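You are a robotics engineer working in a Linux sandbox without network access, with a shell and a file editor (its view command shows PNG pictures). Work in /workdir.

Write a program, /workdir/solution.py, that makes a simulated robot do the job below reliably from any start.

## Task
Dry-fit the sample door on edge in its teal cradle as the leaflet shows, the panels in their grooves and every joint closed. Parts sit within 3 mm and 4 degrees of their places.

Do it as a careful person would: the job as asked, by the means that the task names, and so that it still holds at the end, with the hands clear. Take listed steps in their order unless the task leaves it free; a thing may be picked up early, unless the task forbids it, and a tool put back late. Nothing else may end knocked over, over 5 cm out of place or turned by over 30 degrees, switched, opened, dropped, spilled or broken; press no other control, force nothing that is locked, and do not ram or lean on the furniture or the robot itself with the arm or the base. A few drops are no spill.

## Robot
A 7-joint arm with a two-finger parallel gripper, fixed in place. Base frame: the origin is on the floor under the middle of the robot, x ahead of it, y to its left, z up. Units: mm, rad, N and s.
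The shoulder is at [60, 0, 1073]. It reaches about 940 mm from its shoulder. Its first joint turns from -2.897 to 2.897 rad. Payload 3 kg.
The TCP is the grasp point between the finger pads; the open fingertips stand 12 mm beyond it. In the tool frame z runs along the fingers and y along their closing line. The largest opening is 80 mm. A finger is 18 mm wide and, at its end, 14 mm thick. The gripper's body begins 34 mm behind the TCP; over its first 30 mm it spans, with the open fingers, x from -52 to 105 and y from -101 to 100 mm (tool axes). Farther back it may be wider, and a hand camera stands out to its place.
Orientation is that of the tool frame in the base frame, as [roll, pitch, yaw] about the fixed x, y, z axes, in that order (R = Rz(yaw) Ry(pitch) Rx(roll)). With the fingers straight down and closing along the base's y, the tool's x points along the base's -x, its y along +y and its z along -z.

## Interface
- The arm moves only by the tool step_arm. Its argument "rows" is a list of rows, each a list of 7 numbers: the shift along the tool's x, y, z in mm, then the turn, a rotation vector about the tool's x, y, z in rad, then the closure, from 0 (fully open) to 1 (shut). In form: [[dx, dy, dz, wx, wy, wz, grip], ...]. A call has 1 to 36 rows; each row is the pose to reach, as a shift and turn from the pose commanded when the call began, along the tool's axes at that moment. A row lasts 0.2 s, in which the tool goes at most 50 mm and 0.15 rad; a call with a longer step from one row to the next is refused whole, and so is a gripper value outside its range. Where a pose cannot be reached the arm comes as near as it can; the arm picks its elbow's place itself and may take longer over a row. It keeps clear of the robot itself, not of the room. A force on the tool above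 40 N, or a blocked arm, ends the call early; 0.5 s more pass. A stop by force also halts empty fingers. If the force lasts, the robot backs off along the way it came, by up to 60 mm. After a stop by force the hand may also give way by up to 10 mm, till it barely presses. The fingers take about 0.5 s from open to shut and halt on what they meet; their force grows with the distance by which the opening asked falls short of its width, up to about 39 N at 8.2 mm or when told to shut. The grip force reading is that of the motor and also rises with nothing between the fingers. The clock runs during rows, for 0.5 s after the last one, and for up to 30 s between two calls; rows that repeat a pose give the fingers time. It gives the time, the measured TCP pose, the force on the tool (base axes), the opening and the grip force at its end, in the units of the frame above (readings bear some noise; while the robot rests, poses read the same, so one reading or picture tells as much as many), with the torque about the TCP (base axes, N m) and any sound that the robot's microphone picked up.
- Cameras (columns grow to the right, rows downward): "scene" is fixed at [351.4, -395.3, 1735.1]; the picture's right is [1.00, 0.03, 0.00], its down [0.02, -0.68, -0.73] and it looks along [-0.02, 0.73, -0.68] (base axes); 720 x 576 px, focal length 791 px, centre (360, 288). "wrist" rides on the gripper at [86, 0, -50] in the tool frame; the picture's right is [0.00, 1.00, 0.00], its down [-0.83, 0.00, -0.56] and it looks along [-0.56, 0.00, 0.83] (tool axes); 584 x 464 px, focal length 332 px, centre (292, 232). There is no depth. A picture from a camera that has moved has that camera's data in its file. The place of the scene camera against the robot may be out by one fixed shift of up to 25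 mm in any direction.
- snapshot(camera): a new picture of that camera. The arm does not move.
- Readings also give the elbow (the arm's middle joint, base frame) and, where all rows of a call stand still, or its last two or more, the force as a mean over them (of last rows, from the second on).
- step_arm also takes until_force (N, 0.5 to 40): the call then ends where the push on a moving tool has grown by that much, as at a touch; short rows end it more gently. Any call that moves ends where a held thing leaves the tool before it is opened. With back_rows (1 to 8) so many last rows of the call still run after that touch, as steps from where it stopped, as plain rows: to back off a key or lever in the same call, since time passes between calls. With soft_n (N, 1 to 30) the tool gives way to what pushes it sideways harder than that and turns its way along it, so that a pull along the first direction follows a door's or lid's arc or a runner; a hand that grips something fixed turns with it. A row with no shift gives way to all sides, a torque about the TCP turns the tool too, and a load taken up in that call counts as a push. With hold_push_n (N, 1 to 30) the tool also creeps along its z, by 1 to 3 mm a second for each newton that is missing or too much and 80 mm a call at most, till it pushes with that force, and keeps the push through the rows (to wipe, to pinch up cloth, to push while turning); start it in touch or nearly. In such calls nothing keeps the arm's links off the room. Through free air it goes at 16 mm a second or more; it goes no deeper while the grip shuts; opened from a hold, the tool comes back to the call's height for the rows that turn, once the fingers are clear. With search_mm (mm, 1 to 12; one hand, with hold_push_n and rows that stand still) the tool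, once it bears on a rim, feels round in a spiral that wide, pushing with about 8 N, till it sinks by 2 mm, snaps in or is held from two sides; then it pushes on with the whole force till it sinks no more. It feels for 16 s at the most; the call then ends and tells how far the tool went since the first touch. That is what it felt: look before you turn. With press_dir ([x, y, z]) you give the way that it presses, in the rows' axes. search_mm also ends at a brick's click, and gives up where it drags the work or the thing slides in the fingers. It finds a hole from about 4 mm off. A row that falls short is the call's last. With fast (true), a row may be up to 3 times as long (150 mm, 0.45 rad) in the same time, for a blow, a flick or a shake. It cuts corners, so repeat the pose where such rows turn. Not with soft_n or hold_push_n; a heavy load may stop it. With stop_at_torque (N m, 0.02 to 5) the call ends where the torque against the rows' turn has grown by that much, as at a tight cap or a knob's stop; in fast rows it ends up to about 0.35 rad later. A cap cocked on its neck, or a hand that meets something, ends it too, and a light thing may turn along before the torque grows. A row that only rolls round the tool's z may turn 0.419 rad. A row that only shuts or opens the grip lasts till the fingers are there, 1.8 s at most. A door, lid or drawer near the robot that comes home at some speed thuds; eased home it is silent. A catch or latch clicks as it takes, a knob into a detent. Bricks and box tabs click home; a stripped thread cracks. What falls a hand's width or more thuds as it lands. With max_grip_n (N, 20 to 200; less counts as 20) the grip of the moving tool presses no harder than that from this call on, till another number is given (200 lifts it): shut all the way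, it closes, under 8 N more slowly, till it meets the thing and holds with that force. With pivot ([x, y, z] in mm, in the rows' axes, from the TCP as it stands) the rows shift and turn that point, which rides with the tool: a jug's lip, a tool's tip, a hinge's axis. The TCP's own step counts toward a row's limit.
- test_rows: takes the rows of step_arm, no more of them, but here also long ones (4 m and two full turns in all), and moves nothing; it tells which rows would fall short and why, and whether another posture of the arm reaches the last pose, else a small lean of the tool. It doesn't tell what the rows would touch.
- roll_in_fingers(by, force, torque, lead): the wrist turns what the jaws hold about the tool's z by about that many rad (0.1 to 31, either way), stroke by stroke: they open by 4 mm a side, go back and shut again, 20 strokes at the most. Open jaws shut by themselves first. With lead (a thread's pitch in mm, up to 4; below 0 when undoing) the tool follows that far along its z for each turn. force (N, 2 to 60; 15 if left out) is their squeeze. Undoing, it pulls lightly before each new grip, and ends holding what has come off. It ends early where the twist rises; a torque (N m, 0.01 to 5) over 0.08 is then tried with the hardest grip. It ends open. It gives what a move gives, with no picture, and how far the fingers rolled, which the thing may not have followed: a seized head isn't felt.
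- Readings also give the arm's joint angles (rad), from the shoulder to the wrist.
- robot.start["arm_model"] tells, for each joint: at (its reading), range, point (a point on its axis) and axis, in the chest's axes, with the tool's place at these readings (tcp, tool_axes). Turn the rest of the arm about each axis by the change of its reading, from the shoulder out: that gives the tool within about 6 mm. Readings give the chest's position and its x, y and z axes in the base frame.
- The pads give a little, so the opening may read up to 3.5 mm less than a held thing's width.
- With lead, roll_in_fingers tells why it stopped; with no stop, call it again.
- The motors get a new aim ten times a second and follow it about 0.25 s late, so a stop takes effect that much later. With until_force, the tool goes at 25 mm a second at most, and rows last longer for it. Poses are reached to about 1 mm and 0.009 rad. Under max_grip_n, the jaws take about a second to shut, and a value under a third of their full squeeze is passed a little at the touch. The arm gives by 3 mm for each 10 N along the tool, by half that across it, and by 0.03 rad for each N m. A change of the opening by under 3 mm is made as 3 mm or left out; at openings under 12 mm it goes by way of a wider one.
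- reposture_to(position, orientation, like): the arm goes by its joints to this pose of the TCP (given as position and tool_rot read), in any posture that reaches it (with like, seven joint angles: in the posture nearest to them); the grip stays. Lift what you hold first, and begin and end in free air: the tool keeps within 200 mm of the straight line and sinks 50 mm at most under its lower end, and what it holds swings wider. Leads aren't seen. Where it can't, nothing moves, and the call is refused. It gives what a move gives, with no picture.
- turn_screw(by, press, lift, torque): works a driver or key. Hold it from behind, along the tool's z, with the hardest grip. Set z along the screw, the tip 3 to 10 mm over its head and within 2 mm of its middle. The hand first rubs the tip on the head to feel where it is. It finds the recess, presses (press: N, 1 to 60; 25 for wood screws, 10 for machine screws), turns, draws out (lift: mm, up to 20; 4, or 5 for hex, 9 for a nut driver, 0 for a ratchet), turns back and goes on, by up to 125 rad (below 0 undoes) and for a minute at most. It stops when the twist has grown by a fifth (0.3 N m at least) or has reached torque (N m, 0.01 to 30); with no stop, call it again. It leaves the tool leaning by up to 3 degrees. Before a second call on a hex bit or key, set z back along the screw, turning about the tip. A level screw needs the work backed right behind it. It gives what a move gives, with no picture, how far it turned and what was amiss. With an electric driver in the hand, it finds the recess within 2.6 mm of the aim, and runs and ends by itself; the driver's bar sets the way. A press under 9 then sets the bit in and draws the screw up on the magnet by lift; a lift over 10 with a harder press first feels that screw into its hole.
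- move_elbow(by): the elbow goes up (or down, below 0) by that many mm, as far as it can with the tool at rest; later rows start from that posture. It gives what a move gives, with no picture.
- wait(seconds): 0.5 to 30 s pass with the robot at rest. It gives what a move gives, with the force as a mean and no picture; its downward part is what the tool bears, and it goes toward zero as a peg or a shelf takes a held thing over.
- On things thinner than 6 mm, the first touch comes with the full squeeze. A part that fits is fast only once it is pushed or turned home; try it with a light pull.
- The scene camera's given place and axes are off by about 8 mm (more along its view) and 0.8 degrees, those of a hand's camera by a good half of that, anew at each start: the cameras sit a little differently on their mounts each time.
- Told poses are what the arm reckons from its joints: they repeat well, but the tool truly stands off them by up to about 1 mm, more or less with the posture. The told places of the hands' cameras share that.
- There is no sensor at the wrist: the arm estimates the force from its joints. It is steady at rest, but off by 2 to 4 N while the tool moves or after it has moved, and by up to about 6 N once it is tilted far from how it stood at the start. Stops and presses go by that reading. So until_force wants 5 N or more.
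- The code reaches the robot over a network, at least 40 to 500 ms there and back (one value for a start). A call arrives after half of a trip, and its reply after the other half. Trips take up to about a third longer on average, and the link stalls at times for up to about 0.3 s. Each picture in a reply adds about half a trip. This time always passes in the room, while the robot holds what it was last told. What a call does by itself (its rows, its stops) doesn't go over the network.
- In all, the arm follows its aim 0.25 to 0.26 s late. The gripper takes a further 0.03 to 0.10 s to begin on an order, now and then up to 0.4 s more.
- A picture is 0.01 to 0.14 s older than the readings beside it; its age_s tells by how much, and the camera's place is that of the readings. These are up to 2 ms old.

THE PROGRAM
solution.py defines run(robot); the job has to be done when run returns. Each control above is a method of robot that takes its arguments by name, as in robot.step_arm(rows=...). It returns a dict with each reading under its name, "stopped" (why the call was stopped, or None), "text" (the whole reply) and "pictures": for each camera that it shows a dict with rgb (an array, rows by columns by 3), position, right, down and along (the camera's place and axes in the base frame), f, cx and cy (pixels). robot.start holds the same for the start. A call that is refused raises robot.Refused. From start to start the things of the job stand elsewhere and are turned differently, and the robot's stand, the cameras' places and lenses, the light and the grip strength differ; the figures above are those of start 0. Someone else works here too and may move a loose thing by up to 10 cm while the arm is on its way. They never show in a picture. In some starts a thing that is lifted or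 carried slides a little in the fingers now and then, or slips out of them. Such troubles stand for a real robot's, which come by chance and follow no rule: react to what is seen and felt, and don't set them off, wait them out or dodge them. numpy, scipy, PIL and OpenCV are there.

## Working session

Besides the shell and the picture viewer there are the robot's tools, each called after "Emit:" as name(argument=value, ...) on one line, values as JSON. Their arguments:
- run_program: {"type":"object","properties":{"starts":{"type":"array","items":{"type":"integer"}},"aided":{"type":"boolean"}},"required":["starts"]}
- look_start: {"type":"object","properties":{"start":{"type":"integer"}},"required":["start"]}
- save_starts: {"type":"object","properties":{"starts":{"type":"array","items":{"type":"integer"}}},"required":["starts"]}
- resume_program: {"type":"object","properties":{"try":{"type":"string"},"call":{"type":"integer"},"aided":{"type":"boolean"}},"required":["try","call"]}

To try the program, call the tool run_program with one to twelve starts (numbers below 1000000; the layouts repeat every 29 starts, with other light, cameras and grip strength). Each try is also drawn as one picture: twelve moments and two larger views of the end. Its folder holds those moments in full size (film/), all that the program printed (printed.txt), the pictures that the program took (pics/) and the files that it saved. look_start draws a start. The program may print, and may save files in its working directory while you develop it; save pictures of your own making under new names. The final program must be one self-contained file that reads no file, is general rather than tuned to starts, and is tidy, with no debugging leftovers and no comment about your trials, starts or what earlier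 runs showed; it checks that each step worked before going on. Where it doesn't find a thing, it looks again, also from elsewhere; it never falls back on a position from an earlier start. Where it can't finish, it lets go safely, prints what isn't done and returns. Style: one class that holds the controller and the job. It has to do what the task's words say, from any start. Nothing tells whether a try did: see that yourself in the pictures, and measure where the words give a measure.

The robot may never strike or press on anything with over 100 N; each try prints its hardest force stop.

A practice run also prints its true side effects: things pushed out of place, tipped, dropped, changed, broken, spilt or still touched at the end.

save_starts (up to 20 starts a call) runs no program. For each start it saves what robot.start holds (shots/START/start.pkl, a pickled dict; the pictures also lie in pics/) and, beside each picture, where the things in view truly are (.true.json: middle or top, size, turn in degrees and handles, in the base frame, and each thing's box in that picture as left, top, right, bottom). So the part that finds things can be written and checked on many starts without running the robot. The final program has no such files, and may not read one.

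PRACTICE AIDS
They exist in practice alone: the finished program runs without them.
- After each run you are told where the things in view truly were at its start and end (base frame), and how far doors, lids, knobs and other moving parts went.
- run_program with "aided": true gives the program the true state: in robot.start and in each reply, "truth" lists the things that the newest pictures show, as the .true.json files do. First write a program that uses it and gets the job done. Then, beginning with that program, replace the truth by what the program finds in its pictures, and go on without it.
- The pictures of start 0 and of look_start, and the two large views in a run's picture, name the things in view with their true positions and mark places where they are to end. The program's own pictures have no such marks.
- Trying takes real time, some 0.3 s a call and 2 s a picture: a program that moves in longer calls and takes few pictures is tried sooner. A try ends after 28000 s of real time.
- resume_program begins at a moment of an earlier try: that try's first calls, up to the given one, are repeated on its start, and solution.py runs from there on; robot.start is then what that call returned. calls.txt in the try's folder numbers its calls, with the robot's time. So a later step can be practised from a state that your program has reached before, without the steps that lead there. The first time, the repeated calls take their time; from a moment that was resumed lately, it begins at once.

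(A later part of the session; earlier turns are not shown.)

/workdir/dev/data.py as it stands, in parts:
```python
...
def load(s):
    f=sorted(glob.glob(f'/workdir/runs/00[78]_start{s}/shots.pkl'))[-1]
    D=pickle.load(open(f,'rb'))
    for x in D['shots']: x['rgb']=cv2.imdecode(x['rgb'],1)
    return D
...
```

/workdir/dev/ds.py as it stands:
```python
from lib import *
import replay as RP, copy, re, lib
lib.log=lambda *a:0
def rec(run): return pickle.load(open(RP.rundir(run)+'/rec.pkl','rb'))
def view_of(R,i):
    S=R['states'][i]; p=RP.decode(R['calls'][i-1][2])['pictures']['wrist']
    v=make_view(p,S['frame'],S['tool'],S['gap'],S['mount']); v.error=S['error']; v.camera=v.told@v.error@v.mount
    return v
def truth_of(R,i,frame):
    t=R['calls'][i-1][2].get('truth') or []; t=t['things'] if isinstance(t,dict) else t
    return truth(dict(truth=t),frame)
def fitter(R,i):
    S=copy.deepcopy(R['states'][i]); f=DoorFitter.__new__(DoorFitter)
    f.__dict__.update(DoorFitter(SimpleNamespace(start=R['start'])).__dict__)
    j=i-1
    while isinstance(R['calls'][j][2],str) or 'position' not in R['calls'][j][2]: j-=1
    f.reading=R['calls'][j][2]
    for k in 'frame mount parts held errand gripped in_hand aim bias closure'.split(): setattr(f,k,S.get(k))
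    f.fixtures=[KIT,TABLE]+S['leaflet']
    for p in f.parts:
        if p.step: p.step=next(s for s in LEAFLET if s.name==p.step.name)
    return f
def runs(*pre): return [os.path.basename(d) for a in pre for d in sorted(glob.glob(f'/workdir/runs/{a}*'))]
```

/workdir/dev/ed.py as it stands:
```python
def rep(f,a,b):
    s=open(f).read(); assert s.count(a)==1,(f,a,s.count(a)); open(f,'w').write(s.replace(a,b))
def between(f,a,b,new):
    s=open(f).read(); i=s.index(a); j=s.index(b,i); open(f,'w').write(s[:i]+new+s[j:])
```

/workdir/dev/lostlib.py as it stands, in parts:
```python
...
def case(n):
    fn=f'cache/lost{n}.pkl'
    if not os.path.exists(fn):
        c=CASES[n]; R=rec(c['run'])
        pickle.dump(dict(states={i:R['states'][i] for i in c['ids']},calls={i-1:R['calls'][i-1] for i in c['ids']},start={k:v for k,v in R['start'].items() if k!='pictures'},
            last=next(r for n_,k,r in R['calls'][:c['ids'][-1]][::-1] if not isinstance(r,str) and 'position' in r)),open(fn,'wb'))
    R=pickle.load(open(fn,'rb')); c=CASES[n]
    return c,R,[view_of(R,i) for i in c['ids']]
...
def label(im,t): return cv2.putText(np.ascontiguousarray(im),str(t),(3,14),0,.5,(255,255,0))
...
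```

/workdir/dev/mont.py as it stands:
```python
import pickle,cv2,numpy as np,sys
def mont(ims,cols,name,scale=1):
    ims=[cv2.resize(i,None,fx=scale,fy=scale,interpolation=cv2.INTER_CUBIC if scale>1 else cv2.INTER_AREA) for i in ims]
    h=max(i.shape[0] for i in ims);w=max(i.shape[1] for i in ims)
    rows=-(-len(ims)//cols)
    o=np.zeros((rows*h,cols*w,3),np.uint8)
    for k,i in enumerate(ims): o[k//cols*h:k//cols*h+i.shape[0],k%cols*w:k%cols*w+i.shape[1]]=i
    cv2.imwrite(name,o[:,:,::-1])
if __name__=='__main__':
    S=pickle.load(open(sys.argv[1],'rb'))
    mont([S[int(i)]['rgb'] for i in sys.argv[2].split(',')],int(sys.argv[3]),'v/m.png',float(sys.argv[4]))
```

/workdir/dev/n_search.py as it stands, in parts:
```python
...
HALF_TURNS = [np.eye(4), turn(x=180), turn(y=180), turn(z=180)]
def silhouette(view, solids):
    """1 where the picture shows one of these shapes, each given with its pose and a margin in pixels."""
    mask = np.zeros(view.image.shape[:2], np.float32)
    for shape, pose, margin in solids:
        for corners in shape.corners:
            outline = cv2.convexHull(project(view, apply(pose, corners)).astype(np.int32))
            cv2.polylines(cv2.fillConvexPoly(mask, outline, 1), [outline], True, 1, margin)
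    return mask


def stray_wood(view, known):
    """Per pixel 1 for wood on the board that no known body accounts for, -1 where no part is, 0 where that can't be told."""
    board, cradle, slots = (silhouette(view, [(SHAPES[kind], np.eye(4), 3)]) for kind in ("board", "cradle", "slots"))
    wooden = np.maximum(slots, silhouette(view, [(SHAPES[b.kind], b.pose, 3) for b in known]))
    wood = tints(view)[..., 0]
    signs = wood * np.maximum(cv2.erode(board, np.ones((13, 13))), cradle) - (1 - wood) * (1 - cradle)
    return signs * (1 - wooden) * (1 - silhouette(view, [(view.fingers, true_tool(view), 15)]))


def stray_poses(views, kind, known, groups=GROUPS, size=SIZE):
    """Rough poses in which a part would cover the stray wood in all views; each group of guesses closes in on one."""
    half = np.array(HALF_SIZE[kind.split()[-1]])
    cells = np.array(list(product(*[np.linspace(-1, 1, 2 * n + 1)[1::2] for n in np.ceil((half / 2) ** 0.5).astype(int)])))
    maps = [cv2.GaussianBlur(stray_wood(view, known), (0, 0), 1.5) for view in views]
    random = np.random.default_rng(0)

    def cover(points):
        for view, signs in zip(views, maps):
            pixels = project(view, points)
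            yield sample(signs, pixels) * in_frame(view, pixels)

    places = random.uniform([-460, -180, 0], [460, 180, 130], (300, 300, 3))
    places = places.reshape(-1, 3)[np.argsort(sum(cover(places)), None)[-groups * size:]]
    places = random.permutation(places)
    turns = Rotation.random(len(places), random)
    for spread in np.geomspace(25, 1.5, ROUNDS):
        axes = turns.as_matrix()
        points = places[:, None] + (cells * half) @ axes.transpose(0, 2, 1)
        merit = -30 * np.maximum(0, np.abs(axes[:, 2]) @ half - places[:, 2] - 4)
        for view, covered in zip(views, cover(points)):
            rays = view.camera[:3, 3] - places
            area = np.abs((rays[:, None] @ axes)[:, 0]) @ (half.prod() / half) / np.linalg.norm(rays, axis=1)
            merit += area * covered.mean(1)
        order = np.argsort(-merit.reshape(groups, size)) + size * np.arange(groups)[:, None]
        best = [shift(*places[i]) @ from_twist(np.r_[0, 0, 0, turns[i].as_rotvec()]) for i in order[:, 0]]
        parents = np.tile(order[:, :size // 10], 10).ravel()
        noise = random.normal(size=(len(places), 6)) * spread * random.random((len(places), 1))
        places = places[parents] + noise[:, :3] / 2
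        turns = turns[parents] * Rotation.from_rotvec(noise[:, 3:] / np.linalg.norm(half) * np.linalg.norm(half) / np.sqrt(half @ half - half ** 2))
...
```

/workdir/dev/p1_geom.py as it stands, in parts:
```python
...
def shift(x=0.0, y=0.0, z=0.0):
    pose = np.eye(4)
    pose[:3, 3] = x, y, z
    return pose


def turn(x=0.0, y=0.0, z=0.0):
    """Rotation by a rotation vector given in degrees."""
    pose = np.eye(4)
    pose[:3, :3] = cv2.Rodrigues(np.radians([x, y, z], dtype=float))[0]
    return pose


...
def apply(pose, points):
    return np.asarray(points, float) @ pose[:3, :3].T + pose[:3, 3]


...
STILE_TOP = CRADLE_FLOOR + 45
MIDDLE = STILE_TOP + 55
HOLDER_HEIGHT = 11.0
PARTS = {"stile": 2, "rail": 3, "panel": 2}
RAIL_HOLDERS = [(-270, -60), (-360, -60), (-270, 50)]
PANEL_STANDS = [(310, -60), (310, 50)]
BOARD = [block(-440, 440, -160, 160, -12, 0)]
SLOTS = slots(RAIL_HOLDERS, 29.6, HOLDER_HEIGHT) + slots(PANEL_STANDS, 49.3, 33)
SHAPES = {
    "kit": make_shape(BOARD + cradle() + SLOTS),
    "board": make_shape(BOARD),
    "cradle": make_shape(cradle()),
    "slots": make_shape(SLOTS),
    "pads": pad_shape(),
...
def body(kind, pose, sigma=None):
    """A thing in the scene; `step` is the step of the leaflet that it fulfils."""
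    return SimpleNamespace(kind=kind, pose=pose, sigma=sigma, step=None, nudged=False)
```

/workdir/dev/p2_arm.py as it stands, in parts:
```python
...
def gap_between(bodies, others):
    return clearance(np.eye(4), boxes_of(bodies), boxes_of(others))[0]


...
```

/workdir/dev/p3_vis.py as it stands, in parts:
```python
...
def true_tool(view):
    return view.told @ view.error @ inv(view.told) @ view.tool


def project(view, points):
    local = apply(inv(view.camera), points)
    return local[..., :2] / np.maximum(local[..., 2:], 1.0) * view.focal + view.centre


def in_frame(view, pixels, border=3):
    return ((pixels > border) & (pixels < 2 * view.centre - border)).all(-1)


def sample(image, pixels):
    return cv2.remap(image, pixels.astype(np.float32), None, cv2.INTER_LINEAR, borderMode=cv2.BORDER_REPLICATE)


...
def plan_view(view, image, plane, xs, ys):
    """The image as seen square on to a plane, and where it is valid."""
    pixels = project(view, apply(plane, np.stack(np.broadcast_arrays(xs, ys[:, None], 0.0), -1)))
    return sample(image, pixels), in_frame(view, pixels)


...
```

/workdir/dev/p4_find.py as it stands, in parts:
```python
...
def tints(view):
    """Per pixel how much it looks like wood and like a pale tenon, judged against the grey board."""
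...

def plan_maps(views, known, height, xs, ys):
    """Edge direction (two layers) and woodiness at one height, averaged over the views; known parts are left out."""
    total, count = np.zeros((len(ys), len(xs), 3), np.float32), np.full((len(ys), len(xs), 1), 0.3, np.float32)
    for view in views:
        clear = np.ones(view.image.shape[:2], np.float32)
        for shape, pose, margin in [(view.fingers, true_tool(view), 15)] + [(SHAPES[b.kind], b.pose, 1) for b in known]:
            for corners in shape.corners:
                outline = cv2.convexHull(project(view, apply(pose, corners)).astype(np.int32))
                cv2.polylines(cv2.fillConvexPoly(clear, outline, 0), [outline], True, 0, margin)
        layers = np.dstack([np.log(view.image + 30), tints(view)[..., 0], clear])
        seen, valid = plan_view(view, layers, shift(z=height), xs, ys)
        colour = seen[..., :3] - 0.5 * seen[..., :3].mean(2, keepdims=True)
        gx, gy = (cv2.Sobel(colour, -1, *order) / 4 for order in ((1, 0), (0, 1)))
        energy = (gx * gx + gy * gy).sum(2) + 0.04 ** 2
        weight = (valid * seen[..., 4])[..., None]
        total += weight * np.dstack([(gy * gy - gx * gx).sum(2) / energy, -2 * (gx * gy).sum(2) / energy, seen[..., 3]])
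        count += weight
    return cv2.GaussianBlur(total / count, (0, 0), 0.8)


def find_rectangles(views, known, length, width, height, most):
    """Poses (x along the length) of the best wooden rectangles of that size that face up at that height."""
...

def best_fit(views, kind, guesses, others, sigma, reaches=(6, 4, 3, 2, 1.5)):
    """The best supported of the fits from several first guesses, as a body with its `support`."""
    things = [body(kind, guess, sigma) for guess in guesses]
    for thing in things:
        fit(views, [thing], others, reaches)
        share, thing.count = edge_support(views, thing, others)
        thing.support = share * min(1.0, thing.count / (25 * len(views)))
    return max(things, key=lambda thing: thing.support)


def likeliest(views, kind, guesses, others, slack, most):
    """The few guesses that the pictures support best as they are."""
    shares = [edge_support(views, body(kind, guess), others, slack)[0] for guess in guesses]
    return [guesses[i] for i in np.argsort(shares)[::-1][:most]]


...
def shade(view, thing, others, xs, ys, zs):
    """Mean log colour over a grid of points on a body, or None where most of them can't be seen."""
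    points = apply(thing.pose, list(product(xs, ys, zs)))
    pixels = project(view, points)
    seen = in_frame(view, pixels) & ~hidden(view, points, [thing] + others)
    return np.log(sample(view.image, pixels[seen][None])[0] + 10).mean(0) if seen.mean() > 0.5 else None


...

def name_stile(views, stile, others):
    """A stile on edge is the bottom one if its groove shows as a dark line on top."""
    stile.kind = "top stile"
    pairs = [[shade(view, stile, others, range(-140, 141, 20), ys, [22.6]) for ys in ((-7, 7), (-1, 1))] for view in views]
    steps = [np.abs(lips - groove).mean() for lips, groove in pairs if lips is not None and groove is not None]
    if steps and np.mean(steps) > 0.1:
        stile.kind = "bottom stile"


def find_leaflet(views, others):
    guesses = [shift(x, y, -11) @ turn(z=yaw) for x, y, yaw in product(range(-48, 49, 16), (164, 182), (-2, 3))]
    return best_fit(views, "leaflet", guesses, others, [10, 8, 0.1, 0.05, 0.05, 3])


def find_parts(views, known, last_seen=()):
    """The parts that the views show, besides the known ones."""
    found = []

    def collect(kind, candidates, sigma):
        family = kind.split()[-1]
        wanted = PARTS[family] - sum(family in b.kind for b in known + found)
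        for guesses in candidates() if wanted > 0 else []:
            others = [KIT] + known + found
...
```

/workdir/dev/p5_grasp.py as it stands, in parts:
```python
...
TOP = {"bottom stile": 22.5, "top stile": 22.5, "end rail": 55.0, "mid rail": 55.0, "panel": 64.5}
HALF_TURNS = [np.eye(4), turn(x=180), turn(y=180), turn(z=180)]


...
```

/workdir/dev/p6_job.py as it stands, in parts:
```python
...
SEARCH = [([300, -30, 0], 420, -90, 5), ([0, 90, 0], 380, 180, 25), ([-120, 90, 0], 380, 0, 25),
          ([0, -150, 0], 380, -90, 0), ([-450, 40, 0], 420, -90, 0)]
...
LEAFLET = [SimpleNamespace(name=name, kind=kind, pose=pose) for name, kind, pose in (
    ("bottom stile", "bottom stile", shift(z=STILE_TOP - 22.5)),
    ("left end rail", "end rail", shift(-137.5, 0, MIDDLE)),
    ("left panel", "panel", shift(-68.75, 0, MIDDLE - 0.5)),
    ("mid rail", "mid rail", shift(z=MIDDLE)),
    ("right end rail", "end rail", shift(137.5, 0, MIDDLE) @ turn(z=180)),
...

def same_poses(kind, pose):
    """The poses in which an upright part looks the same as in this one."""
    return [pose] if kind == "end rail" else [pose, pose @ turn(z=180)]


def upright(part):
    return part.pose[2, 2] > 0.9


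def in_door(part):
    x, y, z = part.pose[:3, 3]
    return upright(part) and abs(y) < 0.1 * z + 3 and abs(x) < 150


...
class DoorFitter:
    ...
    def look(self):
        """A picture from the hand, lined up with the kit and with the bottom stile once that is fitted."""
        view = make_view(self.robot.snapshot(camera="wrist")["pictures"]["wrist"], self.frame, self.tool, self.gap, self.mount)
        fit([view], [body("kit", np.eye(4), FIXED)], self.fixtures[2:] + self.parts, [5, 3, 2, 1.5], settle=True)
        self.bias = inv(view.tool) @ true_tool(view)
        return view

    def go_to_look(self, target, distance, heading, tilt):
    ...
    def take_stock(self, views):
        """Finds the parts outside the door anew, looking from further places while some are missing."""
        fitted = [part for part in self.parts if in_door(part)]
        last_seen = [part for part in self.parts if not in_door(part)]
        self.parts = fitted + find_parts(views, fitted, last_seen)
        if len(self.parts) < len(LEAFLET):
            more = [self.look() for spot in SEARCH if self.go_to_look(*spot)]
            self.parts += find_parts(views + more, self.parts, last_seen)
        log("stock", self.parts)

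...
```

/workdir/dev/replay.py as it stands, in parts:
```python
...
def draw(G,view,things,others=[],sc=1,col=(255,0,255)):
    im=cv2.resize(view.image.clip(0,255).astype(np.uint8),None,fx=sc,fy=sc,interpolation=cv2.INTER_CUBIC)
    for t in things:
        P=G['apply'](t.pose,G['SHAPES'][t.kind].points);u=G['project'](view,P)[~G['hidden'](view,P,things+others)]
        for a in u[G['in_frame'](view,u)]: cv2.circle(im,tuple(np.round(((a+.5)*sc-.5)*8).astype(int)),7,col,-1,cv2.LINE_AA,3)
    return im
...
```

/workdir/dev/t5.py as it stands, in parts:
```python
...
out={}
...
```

```bash
cd /workdir/dev; cat t5.py; python - <<'E'
from ed import *
rep('p1_geom.py','''PARTS = {"stile": 2, "rail": 3, "panel": 2}
''','''PARTS = {"stile": 2, "rail": 3, "panel": 2}
HALF_SIZES = {"stile": np.array([160, 9.5, 22.5]), "rail": np.array([22.5, 9.5, 55]), "panel": np.array([55.2, 3, 64.5])}
HALF_TURNS = [np.eye(4), turn(z=180), turn(x=180), turn(y=180)]
''')
rep('p1_geom.py','''step=None, nudged=False)
''','''step=None, nudged=False)


def family(kind):
    return kind.split()[-1]


def same_poses(kind, pose):
    """The poses in which a part looks the same as in this one."""
    turns = HALF_TURNS[:2] if "stile" in kind else HALF_TURNS[::2] if kind == "end rail" else HALF_TURNS
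    return [pose @ half_turn for half_turn in turns]


def top_up(part):
    """Of the poses that look the same, gives a part the one that is most upright."""
    part.pose = max(same_poses(part.kind, part.pose), key=lambda pose: pose[2, 2])
''')
between('p6_job.py','def same_poses','def upright','')
rep('p5_grasp.py','HALF_TURNS = [np.eye(4), turn(x=180), turn(y=180), turn(z=180)]\n','')
between('p4_find.py','def plan_maps','        seen, valid = plan_view(view, layers','''def silhouette(view, solids):
    """1 where the picture shows one of these shapes, each given with its pose and a margin in pixels."""
    mask = np.zeros(view.image.shape[:2], np.float32)
    for shape, pose, margin in solids:
        for corners in shape.corners:
            outline = cv2.convexHull(project(view, apply(pose, corners)).astype(np.int32))
            cv2.polylines(cv2.fillConvexPoly(mask, outline, 1), [outline], True, 1, margin)
    return mask


def plan_maps(views, known, height, xs, ys):
    """Edge direction (two layers) and woodiness at one height, averaged over the views; known parts are left out."""
    total, count = np.zeros((len(ys), len(xs), 3), np.float32), np.full((len(ys), len(xs), 1), 0.3, np.float32)
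    for view in views:
        covered = silhouette(view, [(view.fingers, true_tool(view), 15)] + [(SHAPES[b.kind], b.pose, 1) for b in known])
        layers = np.dstack([np.log(view.image + 30), tints(view)[..., 0], 1 - covered])
''')
rep('p4_find.py','def best_fit(','''def stray_wood(view, known):
    """Per pixel 1 for wood on the board that no known body accounts for, -1 where no part is, 0 where that can't be told."""
    board, cradle, holders = (silhouette(view, [(SHAPES[kind], np.eye(4), 3)]) for kind in ("board", "cradle", "slots"))
    covered = silhouette(view, [(view.fingers, true_tool(view), 15)] + [(SHAPES[b.kind], b.pose, 3) for b in known])
    wood = tints(view)[..., 0]
    signs = wood * np.maximum(cv2.erode(board, np.ones((13, 13))), cradle) - (1 - wood) * (1 - cradle)
    return cv2.GaussianBlur(signs * (1 - covered) * (1 - holders), (0, 0), 1.5)


def stray_poses(views, kind, known, groups=16, size=200):
    """Rough poses in which a part would cover the stray wood in all views; each group of random guesses breeds one."""
    half = HALF_SIZES[family(kind)]
    cells = half * list(product(*[np.linspace(-1, 1, 2 * n + 1)[1::2] for n in np.ceil(np.sqrt(half / 2)).astype(int)]))
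    maps, random = [stray_wood(view, known) for view in views], np.random.default_rng(0)

    def cover(points):
        for view, signs in zip(views, maps):
            pixels = project(view, points)
            yield sample(signs, pixels) * in_frame(view, pixels)

    places = random.uniform([-460, -180, 0], [460, 180, 130], (300, 300, 3))
    places = random.permutation(places.reshape(-1, 3)[np.argsort(sum(cover(places)), None)[-groups * size:]])
    axes = Rotation.random(len(places), random).as_matrix()
    for spread in np.geomspace(25, 1.5, 20):
        noise = random.normal(size=(len(places), 6)) * spread * random.random((len(places), 1))
        places = places + noise[:, :3] / 2
        axes = axes @ Rotation.from_rotvec(noise[:, 3:] / np.sqrt(half @ half - half ** 2)).as_matrix()
        merit = -2 * places[:, 2] - 40 * np.maximum(0, np.abs(axes[:, 2]) @ half - places[:, 2] - 4)
        for view, covered in zip(views, cover(places[:, None] + cells @ axes.transpose(0, 2, 1))):
            rays = view.camera[:3, 3] - places
            area = np.abs((rays[:, None] @ axes)[:, 0]) @ (half.prod() / half) / np.linalg.norm(rays, axis=1)
            merit += area * covered.mean(1)
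        best = np.argsort(-merit.reshape(groups, size))[:, :size // 10] + size * np.arange(groups)[:, None]
        places, axes = places[np.tile(best, 10).ravel()], axes[np.tile(best, 10).ravel()]
    return [np.r_[np.c_[rot, place], [[0, 0, 0, 1]]] for rot, place in zip(axes[::size], places[::size])]


def best_fit(''')
between('p4_find.py','def name_stile','def find_leaflet','''def name_stiles(views, stiles, known):
    """Turns each stile's groove, which shows as a dark line, the right way; if it points up, that is the bottom stile."""
    for stile in stiles:
        others, darkness = known + [other for other in stiles if other is not stile], []
        for z in (22.6, -22.6):
            pairs = [[shade(view, stile, others, range(-140, 141, 20), ys, [z]) for ys in ((-7, 7), (-1, 1))] for view in views]
            steps = [np.abs(lips - groove).mean() for lips, groove in pairs if lips is not None and groove is not None]
            darkness.append(np.mean(steps) if steps else 0.1)
        if darkness[0] > darkness[1]:
            stile.pose = stile.pose @ turn(x=180)
    if stiles and not any(b.kind == "bottom stile" for b in known):
        stile = min(stiles, key=lambda stile: stile.pose[2, 2])
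        if stile.pose[2, 2] < -0.5 or sum("stile" in b.kind for b in known + stiles) == 2:
            stile.kind, stile.pose = "bottom stile", stile.pose @ turn(x=180)


''')
s=open('p4_find.py').read(); s=s[:s.index('def find_parts')]+'''def has_space(thing, others):
    """Whether a part could lie like this; as grooves aren't cut out of the boxes, some overlap is allowed."""
    kin = [other for other in others if family(other.kind) == family(thing.kind)]
    return all(gap_between([thing], bodies) > least for bodies, least in (([KIT], -6), (others, -12), (kin, -4.5)) if bodies)


def find_parts(views, known, last_seen, least):
    """The parts that the views show with at least this support, besides the known ones."""
    found = []

    def collect(kind, candidates, sigma, reaches=(6, 4, 3, 2, 1.5)):
        wanted = PARTS[family(kind)] - sum(family(b.kind) == family(kind) for b in known + found)
        for guesses in candidates() if wanted > 0 else []:
            others = [KIT] + known + found
            thing = best_fit(views, kind, guesses, others, sigma, reaches)
            if thing.support > least and has_space(thing, others):
                found.append(thing)
                wanted -= 1
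                if not wanted:
                    return

    def stiles_on_edge():
        return [[top @ shift(0, dy, dz - 22.5) for dy in (0, -6, 6) for dz in (0, -12)]
                for top in find_rectangles(views, known, 320, 19, 45, 4) + find_rectangles(views, known, 320, 19, 33, 3)]

    def rails_lying():
        poses = [(0, 0, 0), (12, 0, 0), (-6, 0, 0), (0, 10, 0), (0, -10, 0), (-2, 0, 15), (-2, 0, -15)]
        return [[top @ shift(z=dz - 9.5) @ turn(z=90) @ turn(x=90) @ turn(x=pitch, z=roll) for dz, pitch, roll in poses]
                for top in find_rectangles(views, known, 110, 45, 19, 8)]

    def in_slots(slots, height):
        return lambda: [[shift(x + dx, y, height) for dx in (0, -8, 8, -24, 24)] for x, y in slots]

    def in_groove(kind, height, span):
        guesses = [shift(x, 0, height) for x in range(-span, span + 1, 4)]
        return lambda: [likeliest(views, kind, guesses, known + found, 2, 3)]

    def anywhere(kind):
        turns = {"stile": [turn(x=180), shift(20), shift(-20)], "rail": [turn(z=90)], "panel": [turn(y=90)]}[family(kind)]
        return lambda: ([pose @ change for pose in stray_poses(views, kind, known + found) for change in [np.eye(4)] + turns]
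                        for _ in range(2))

    collect("panel", in_slots(PANEL_STANDS, 64.5), [6, 1, 1, 2, 1, 1])
    collect("top stile", stiles_on_edge, [8, 6, 6, 4, 2, 2])
    collect("rail", rails_lying, [8, 8, 8, 6, 6, 8])
    collect("rail", in_slots(RAIL_HOLDERS, HOLDER_HEIGHT + 55), [6, 1, 1, 2, 2, 2])
    for part in last_seen:
        kind = {"stile": "top stile"}.get(family(part.kind), family(part.kind))
        collect(kind, lambda: [[part.pose]], [6, 6, 6, 4, 4, 4])
    for kind, height, span in [("top stile", STILE_TOP - 22.5, 0), ("top stile", MIDDLE + 77.5, 40),
                               *[("rail", MIDDLE, 136)] * 3, *[("panel", MIDDLE, 104)] * 2]:
        collect(kind, in_groove(kind, height, span), [3, 2, 1, 3, 1, 1])
    for kind in ("top stile", "panel", "rail"):
        collect(kind, anywhere(kind), [10] * 6, (12, 9, 6, 4, 3, 2, 1.5))
    for name, kind in ((name_stiles, "top stile"), (name_rails, "rail")):
        name(views, [b for b in found if b.kind == kind], [KIT] + known + [b for b in found if b.kind != kind])
    for part in found:
        top_up(part)
    return found
'''
open('p4_find.py','w').write(s)
E
cat > tl2.py <<'E'
from lostlib import *
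for n in map(int,sys.argv[1:]):
    c,R,V=case(n); S0=R['states'][c['ids'][0]]; t=time.time()
    P=copy.deepcopy(S0['parts']); fitted=[p for p in P if in_door(p)]; last=[p for p in P if not in_door(p)]
    F=find_parts(V[:5],fitted,last,.6); k=len(F)
    if len(fitted)+len(F)<7: F+=find_parts(V,fitted+F,last,.6); k=len(F)
    if len(fitted)+len(F)<7: F+=find_parts(V,fitted+F,last,.45)
    s=''
    for j,f in enumerate(F):
        d,tr=min([(np.linalg.norm(f.pose[:3,3]-t_[1]),t_) for t_ in c['truth'] if f.kind.split()[-1] in t_[0]]+[(999,None)],key=lambda a:a[0])
        if c['truth'] and (d>3 or 'rail' in f.kind and tr[0]!=f.kind) or j>=k or 'stile' in f.kind and not upright(f): s+=f" | {f.kind}{f.pose[:3,3].round()} z{f.pose[:3,2].round(1)} d{d:.0f} s{f.support:.2f} {tr and tr[0]}"
    print(n,c['kind'],len(fitted)+len(F),f'{time.time()-t:.0f}s',s,flush=True)
    pickle.dump(fitted+F,open(f'cache/found{n}.pkl','wb'))
E
(python tl2.py $(seq 0 2 54) > ../v/a.txt & python tl2.py $(seq 1 2 54) > ../v/b.txt; wait); cat ../v/a.txt ../v/b.txt | sort -n | sed 's/  */ /g' | awk '/\|/ || !/ 7 /'
```

```text
from lib import *
def tpose(t): return shift(*t[1])@turn(z=t[2])@turn(x=t[3])
out={}
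for s in ALL:
    D,k,W=cviews(s); T=truth(D,k); t0=time.time()
    V=W[:5]
    F=find_parts(V,[KIT]); L=find_leaflet(V,[KIT]+F)
    o=''
    for b in F:
        t=min(T,key=lambda t:np.linalg.norm(t[1]-b.pose[:3,3])); e=inv(tpose(t))@b.pose
        ok=(t[0]==b.kind and (b.kind=='mid rail' or e[0,0]>0)) if 'rail' in b.kind else (t[3]==180)==(b.kind=='top stile')
        o+=f' {b.kind[:3]}{"" if ok else "!!!"} {b.support:.2f}/{np.linalg.norm(e[:3,3]):.1f}'
    l=[x for x in D['truth'] if 'leaflet' in x['name']]
    print(s,len(F),o,'| leaf',round(L.support,2),L.pose[:3,3],np.degrees(np.arctan2(L.pose[1,0],L.pose[0,0])).round(1),[(apply(inv(k),x['centre'])[:2]-[0,99],round(x['yaw']-np.degrees(np.arctan2(k[1,0],k[0,0])))) for x in l],round(time.time()-t0,1),flush=True)
    out[s]=(k,[(b.kind,b.pose) for b in F+[L]])
pickle.dump(out,open('cache/parts.pkl','wb'))
Still running in the background as job /tmp/bash_jobs.1000/4cf906833940 (pid 7506).
```

```bash
cat /tmp/bash_jobs.1000/4cf906833940/rc 2>/dev/null; tail -n +18 /tmp/bash_jobs.1000/4cf906833940/stdout; cat /tmp/bash_jobs.1000/4cf906833940/stderr; cd /workdir; wc -l v/a.txt v/b.txt; ps aux | grep tl2 | head -3
```

```text
0
10 end rail 6 60s 
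11 panel 6 64s 
12 top stile 6 64s 
13 bottom stile 6 94s | bottom stile[ 23. -102. 10.] z[ 0.1 -1. 0. ] d1 s0.80 door stile
14 panel 6 142s 
15 end rail 3 182s | bottom stile[-263. -238. 23.] z[ 0. -0. 1.] d586 s0.49 door stile
16 top stile 5 177s 
22 top stile 7 16s | top stile[165. 113. 17.] z[-0.1 -1. 0.1] d2 s0.79 door stile
37 top stile 7 16s | top stile[137. 99. 8.] z[-0.1 1. 0. ] d2 s0.81 door stile
39 panel 6 83s | mid rail[-258. -120. 10.] z[-0.9 -0.4 0. ] d0 s0.72 end rail | end rail[130. 95. 21.] z[ 1. -0. 0.] d298 s0.65 end rail
40 end rail 7 12s | top stile[218. 96. 20.] z[ 0. -0. 1.] d3 s0.65 door stile
47 panel 7 13s | panel[329. 12. 26.] z[-1. 0. 0.] d4 s0.71 door panel
49 bottom stile 7 19s | bottom stile[-31. -85. 16.] z[-0.2 1. 0.1] d999 s0.83 None
  28 v/a.txt
  27 v/b.txt
  55 total
agent     7655  0.0  0.0   4320  2700 ?        S    17:30   0:00 grep tl2
```

```bash
cd /workdir/dev; cat > showl.py <<'E'
from lostlib import *
out=[]
for n in map(int,sys.argv[1].split(',')):
    c,R,V=case(n); F=pickle.load(open(f'cache/found{n}.pkl','rb'))
    print(n,[(f.kind,f.pose[:3,3].round().tolist(),round(getattr(f,'support',0),2)) for f in F]); print('   ',[(t[0],t[1].round().tolist()) for t in c['truth']])
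    for k in map(int,sys.argv[2].split(',')): out.append(label(draw(V[k],F,[KIT]),n))
mont(out,int(sys.argv[3]),'/workdir/v/m.png',float(sys.argv[4]))
E
python showl.py 13,39 0,1,3 3 0.72
```

```text
13 [('panel', [311.0, 51.0, 64.0], np.float64(0.68)), ('top stile', [0.0, 111.0, 21.0], np.float64(0.82)), ('end rail', [-302.0, 4.0, 10.0], np.float64(0.71)), ('end rail', [-265.0, -116.0, 9.0], np.float64(0.67)), ('bottom stile', [23.0, -102.0, 10.0], np.float64(0.8)), ('panel', [310.0, -60.0, 64.0], np.float64(0.66))]
    [('door stile', [23.0, -101.0, 9.0]), ('door stile', [1.0, 109.0, 22.0]), ('end rail', [-264.0, -116.0, 9.0]), ('mid rail', [-181.0, -115.0, 9.0]), ('end rail', [-301.0, 4.0, 9.0]), ('door panel', [311.0, -61.0, 64.0]), ('door panel', [311.0, 50.0, 64.0])]
39 [('bottom stile', [-0.0, 0.0, 32.0], np.float64(0.78)), ('end rail', [-138.0, 0.0, 110.0], np.float64(0.73)), ('panel', [310.0, -61.0, 64.0], np.float64(0.65)), ('mid rail', [-258.0, -120.0, 10.0], np.float64(0.72)), ('panel', [28.0, 112.0, 31.0], np.float64(0.74)), ('end rail', [130.0, 95.0, 21.0], np.float64(0.65))]
    [('door stile', [-1.0, 0.0, 33.0]), ('door stile', [217.0, 95.0, 23.0]), ('end rail', [-258.0, -120.0, 10.0]), ('mid rail', [-336.0, -148.0, 10.0]), ('end rail', [-138.0, 0.0, 111.0]), ('door panel', [310.0, -61.0, 65.0]), ('door panel', [28.0, 111.0, 32.0])]
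```

View /workdir/v/m.png

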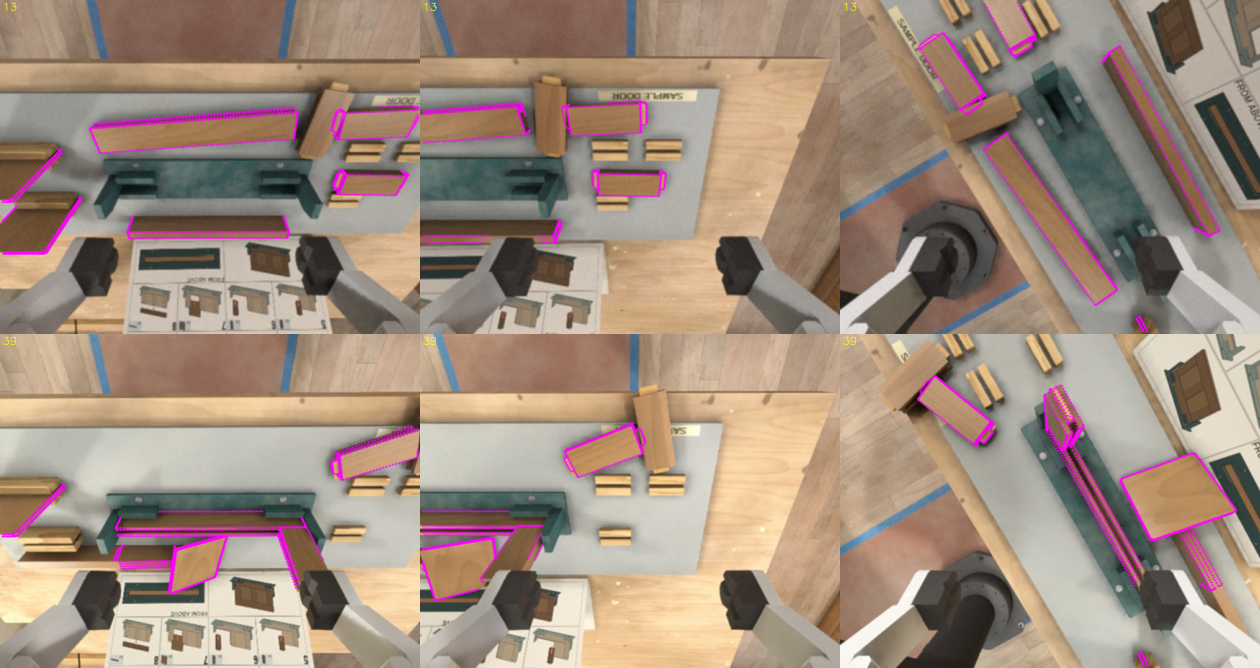

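```bash
cd /workdir/dev; python - <<'E'
from ed import *
between('p4_find.py','def has_space','    def collect','''def has_space(thing, others):
    """Whether a part could lie like this; as grooves aren't cut out of the boxes, some overlap is allowed."""
    return all(gap_between([thing], [other]) > (-6 if other is KIT else -4 if other.kind == thing.kind == "panel" else -12)
               for other in others)


def find_parts(views, known, last_seen, least, anywhere=False):
    """The parts that the views show with at least this support, besides the known ones; they have yet to be named."""
    found = []

''')
between('p4_find.py','    def anywhere(kind)','    collect("panel", in_slots','''    def astray(kind, *changes):
        return lambda: [[pose @ change for pose in stray_poses(views, kind, known + found) for change in (np.eye(4), *changes)]]

''')
between('p4_find.py','    for kind in ("top stile", "panel", "rail"):','    return found\n','''    if anywhere:
        for kind, *changes in [("panel", turn(y=90)), ("top stile", turn(x=180), shift(20), shift(-20)), ("rail", turn(z=90))]:
            collect(kind, astray(kind, *changes), [10] * 6, (12, 9, 6, 4, 3, 2, 1.5))
''')
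open('p4_find.py','a').write('''

def name_parts(views, found, known):
    for name, kind in ((name_stiles, "top stile"), (name_rails, "rail")):
        name(views, [b for b in found if b.kind == kind], [KIT] + known + [b for b in found if b.kind != kind])
    for part in found:
        top_up(part)
''')
between('p6_job.py','        self.parts = fitted + find_parts(views, fitted, last_seen)','        log("stock"','''        found = find_parts(views, fitted, last_seen, 0.55)
        if len(fitted + found) < len(LEAFLET):
            views = views + [self.look() for spot in SEARCH if self.go_to_look(*spot)]
            for least in (0.6, 0.52, 0.45):
                found += find_parts(views, fitted + found, last_seen, least, anywhere=True)
        name_parts(views, found, fitted)
        self.parts = fitted + found
''')
rep('tl2.py','''    F=find_parts(V[:5],fitted,last,.6); k=len(F)
    if len(fitted)+len(F)<7: F+=find_parts(V,fitted+F,last,.6); k=len(F)
    if len(fitted)+len(F)<7: F+=find_parts(V,fitted+F,last,.45)
''','''    F=find_parts(V[:5],fitted,last,.55); F+=find_parts(V,fitted+F,last,.6,True); k=len(F)
    for least in (.52,.45): F+=find_parts(V,fitted+F,last,least,True)
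    name_parts(V,F,fitted)
''')
E
(python tl2.py 0 2 4 6 8 18 20 22 24 26 28 30 32 34 36 38 40 42 44 46 48 50 52 54 > ../v/a.txt & python tl2.py 1 3 5 7 9 11 13 17 19 21 23 25 27 29 31 33 35 37 39 41 43 45 47 49 51 53 > ../v/b.txt; wait); cat ../v/a.txt ../v/b.txt | sort -n | sed 's/  */ /g' | awk '/\|/ || !/ 7 /'
```

```text
6 top stile 7 19s | top stile[127. 96. 9.] z[-0. 1. 0.] d1 s0.86 door stile
11 panel 6 58s 
13 bottom stile 7 33s | bottom stile[ 23. -102. 9.] z[ 0.1 -1. -0. ] d1 s0.74 door stile
22 top stile 7 51s | top stile[166. 115. 13.] z[0.1 1. 0.2] d6 s0.58 door stile
37 top stile 7 21s | top stile[137. 99. 8.] z[-0.1 1. 0. ] d2 s0.81 door stile
39 panel 7 13s | top stile[238. 95. 21.] z[0. 0. 1.] d21 s0.56 door stile
40 end rail 7 12s | top stile[218. 96. 20.] z[ 0. -0. 1.] d3 s0.65 door stile
45 end rail 7 41s | end rail[-24. 42. 39.] z[ 0. -0.8 0.6] d3 s0.59 end rail
47 panel 7 13s | panel[329. 12. 26.] z[-1. 0. 0.] d4 s0.71 door panel
49 bottom stile 6 91s 
```

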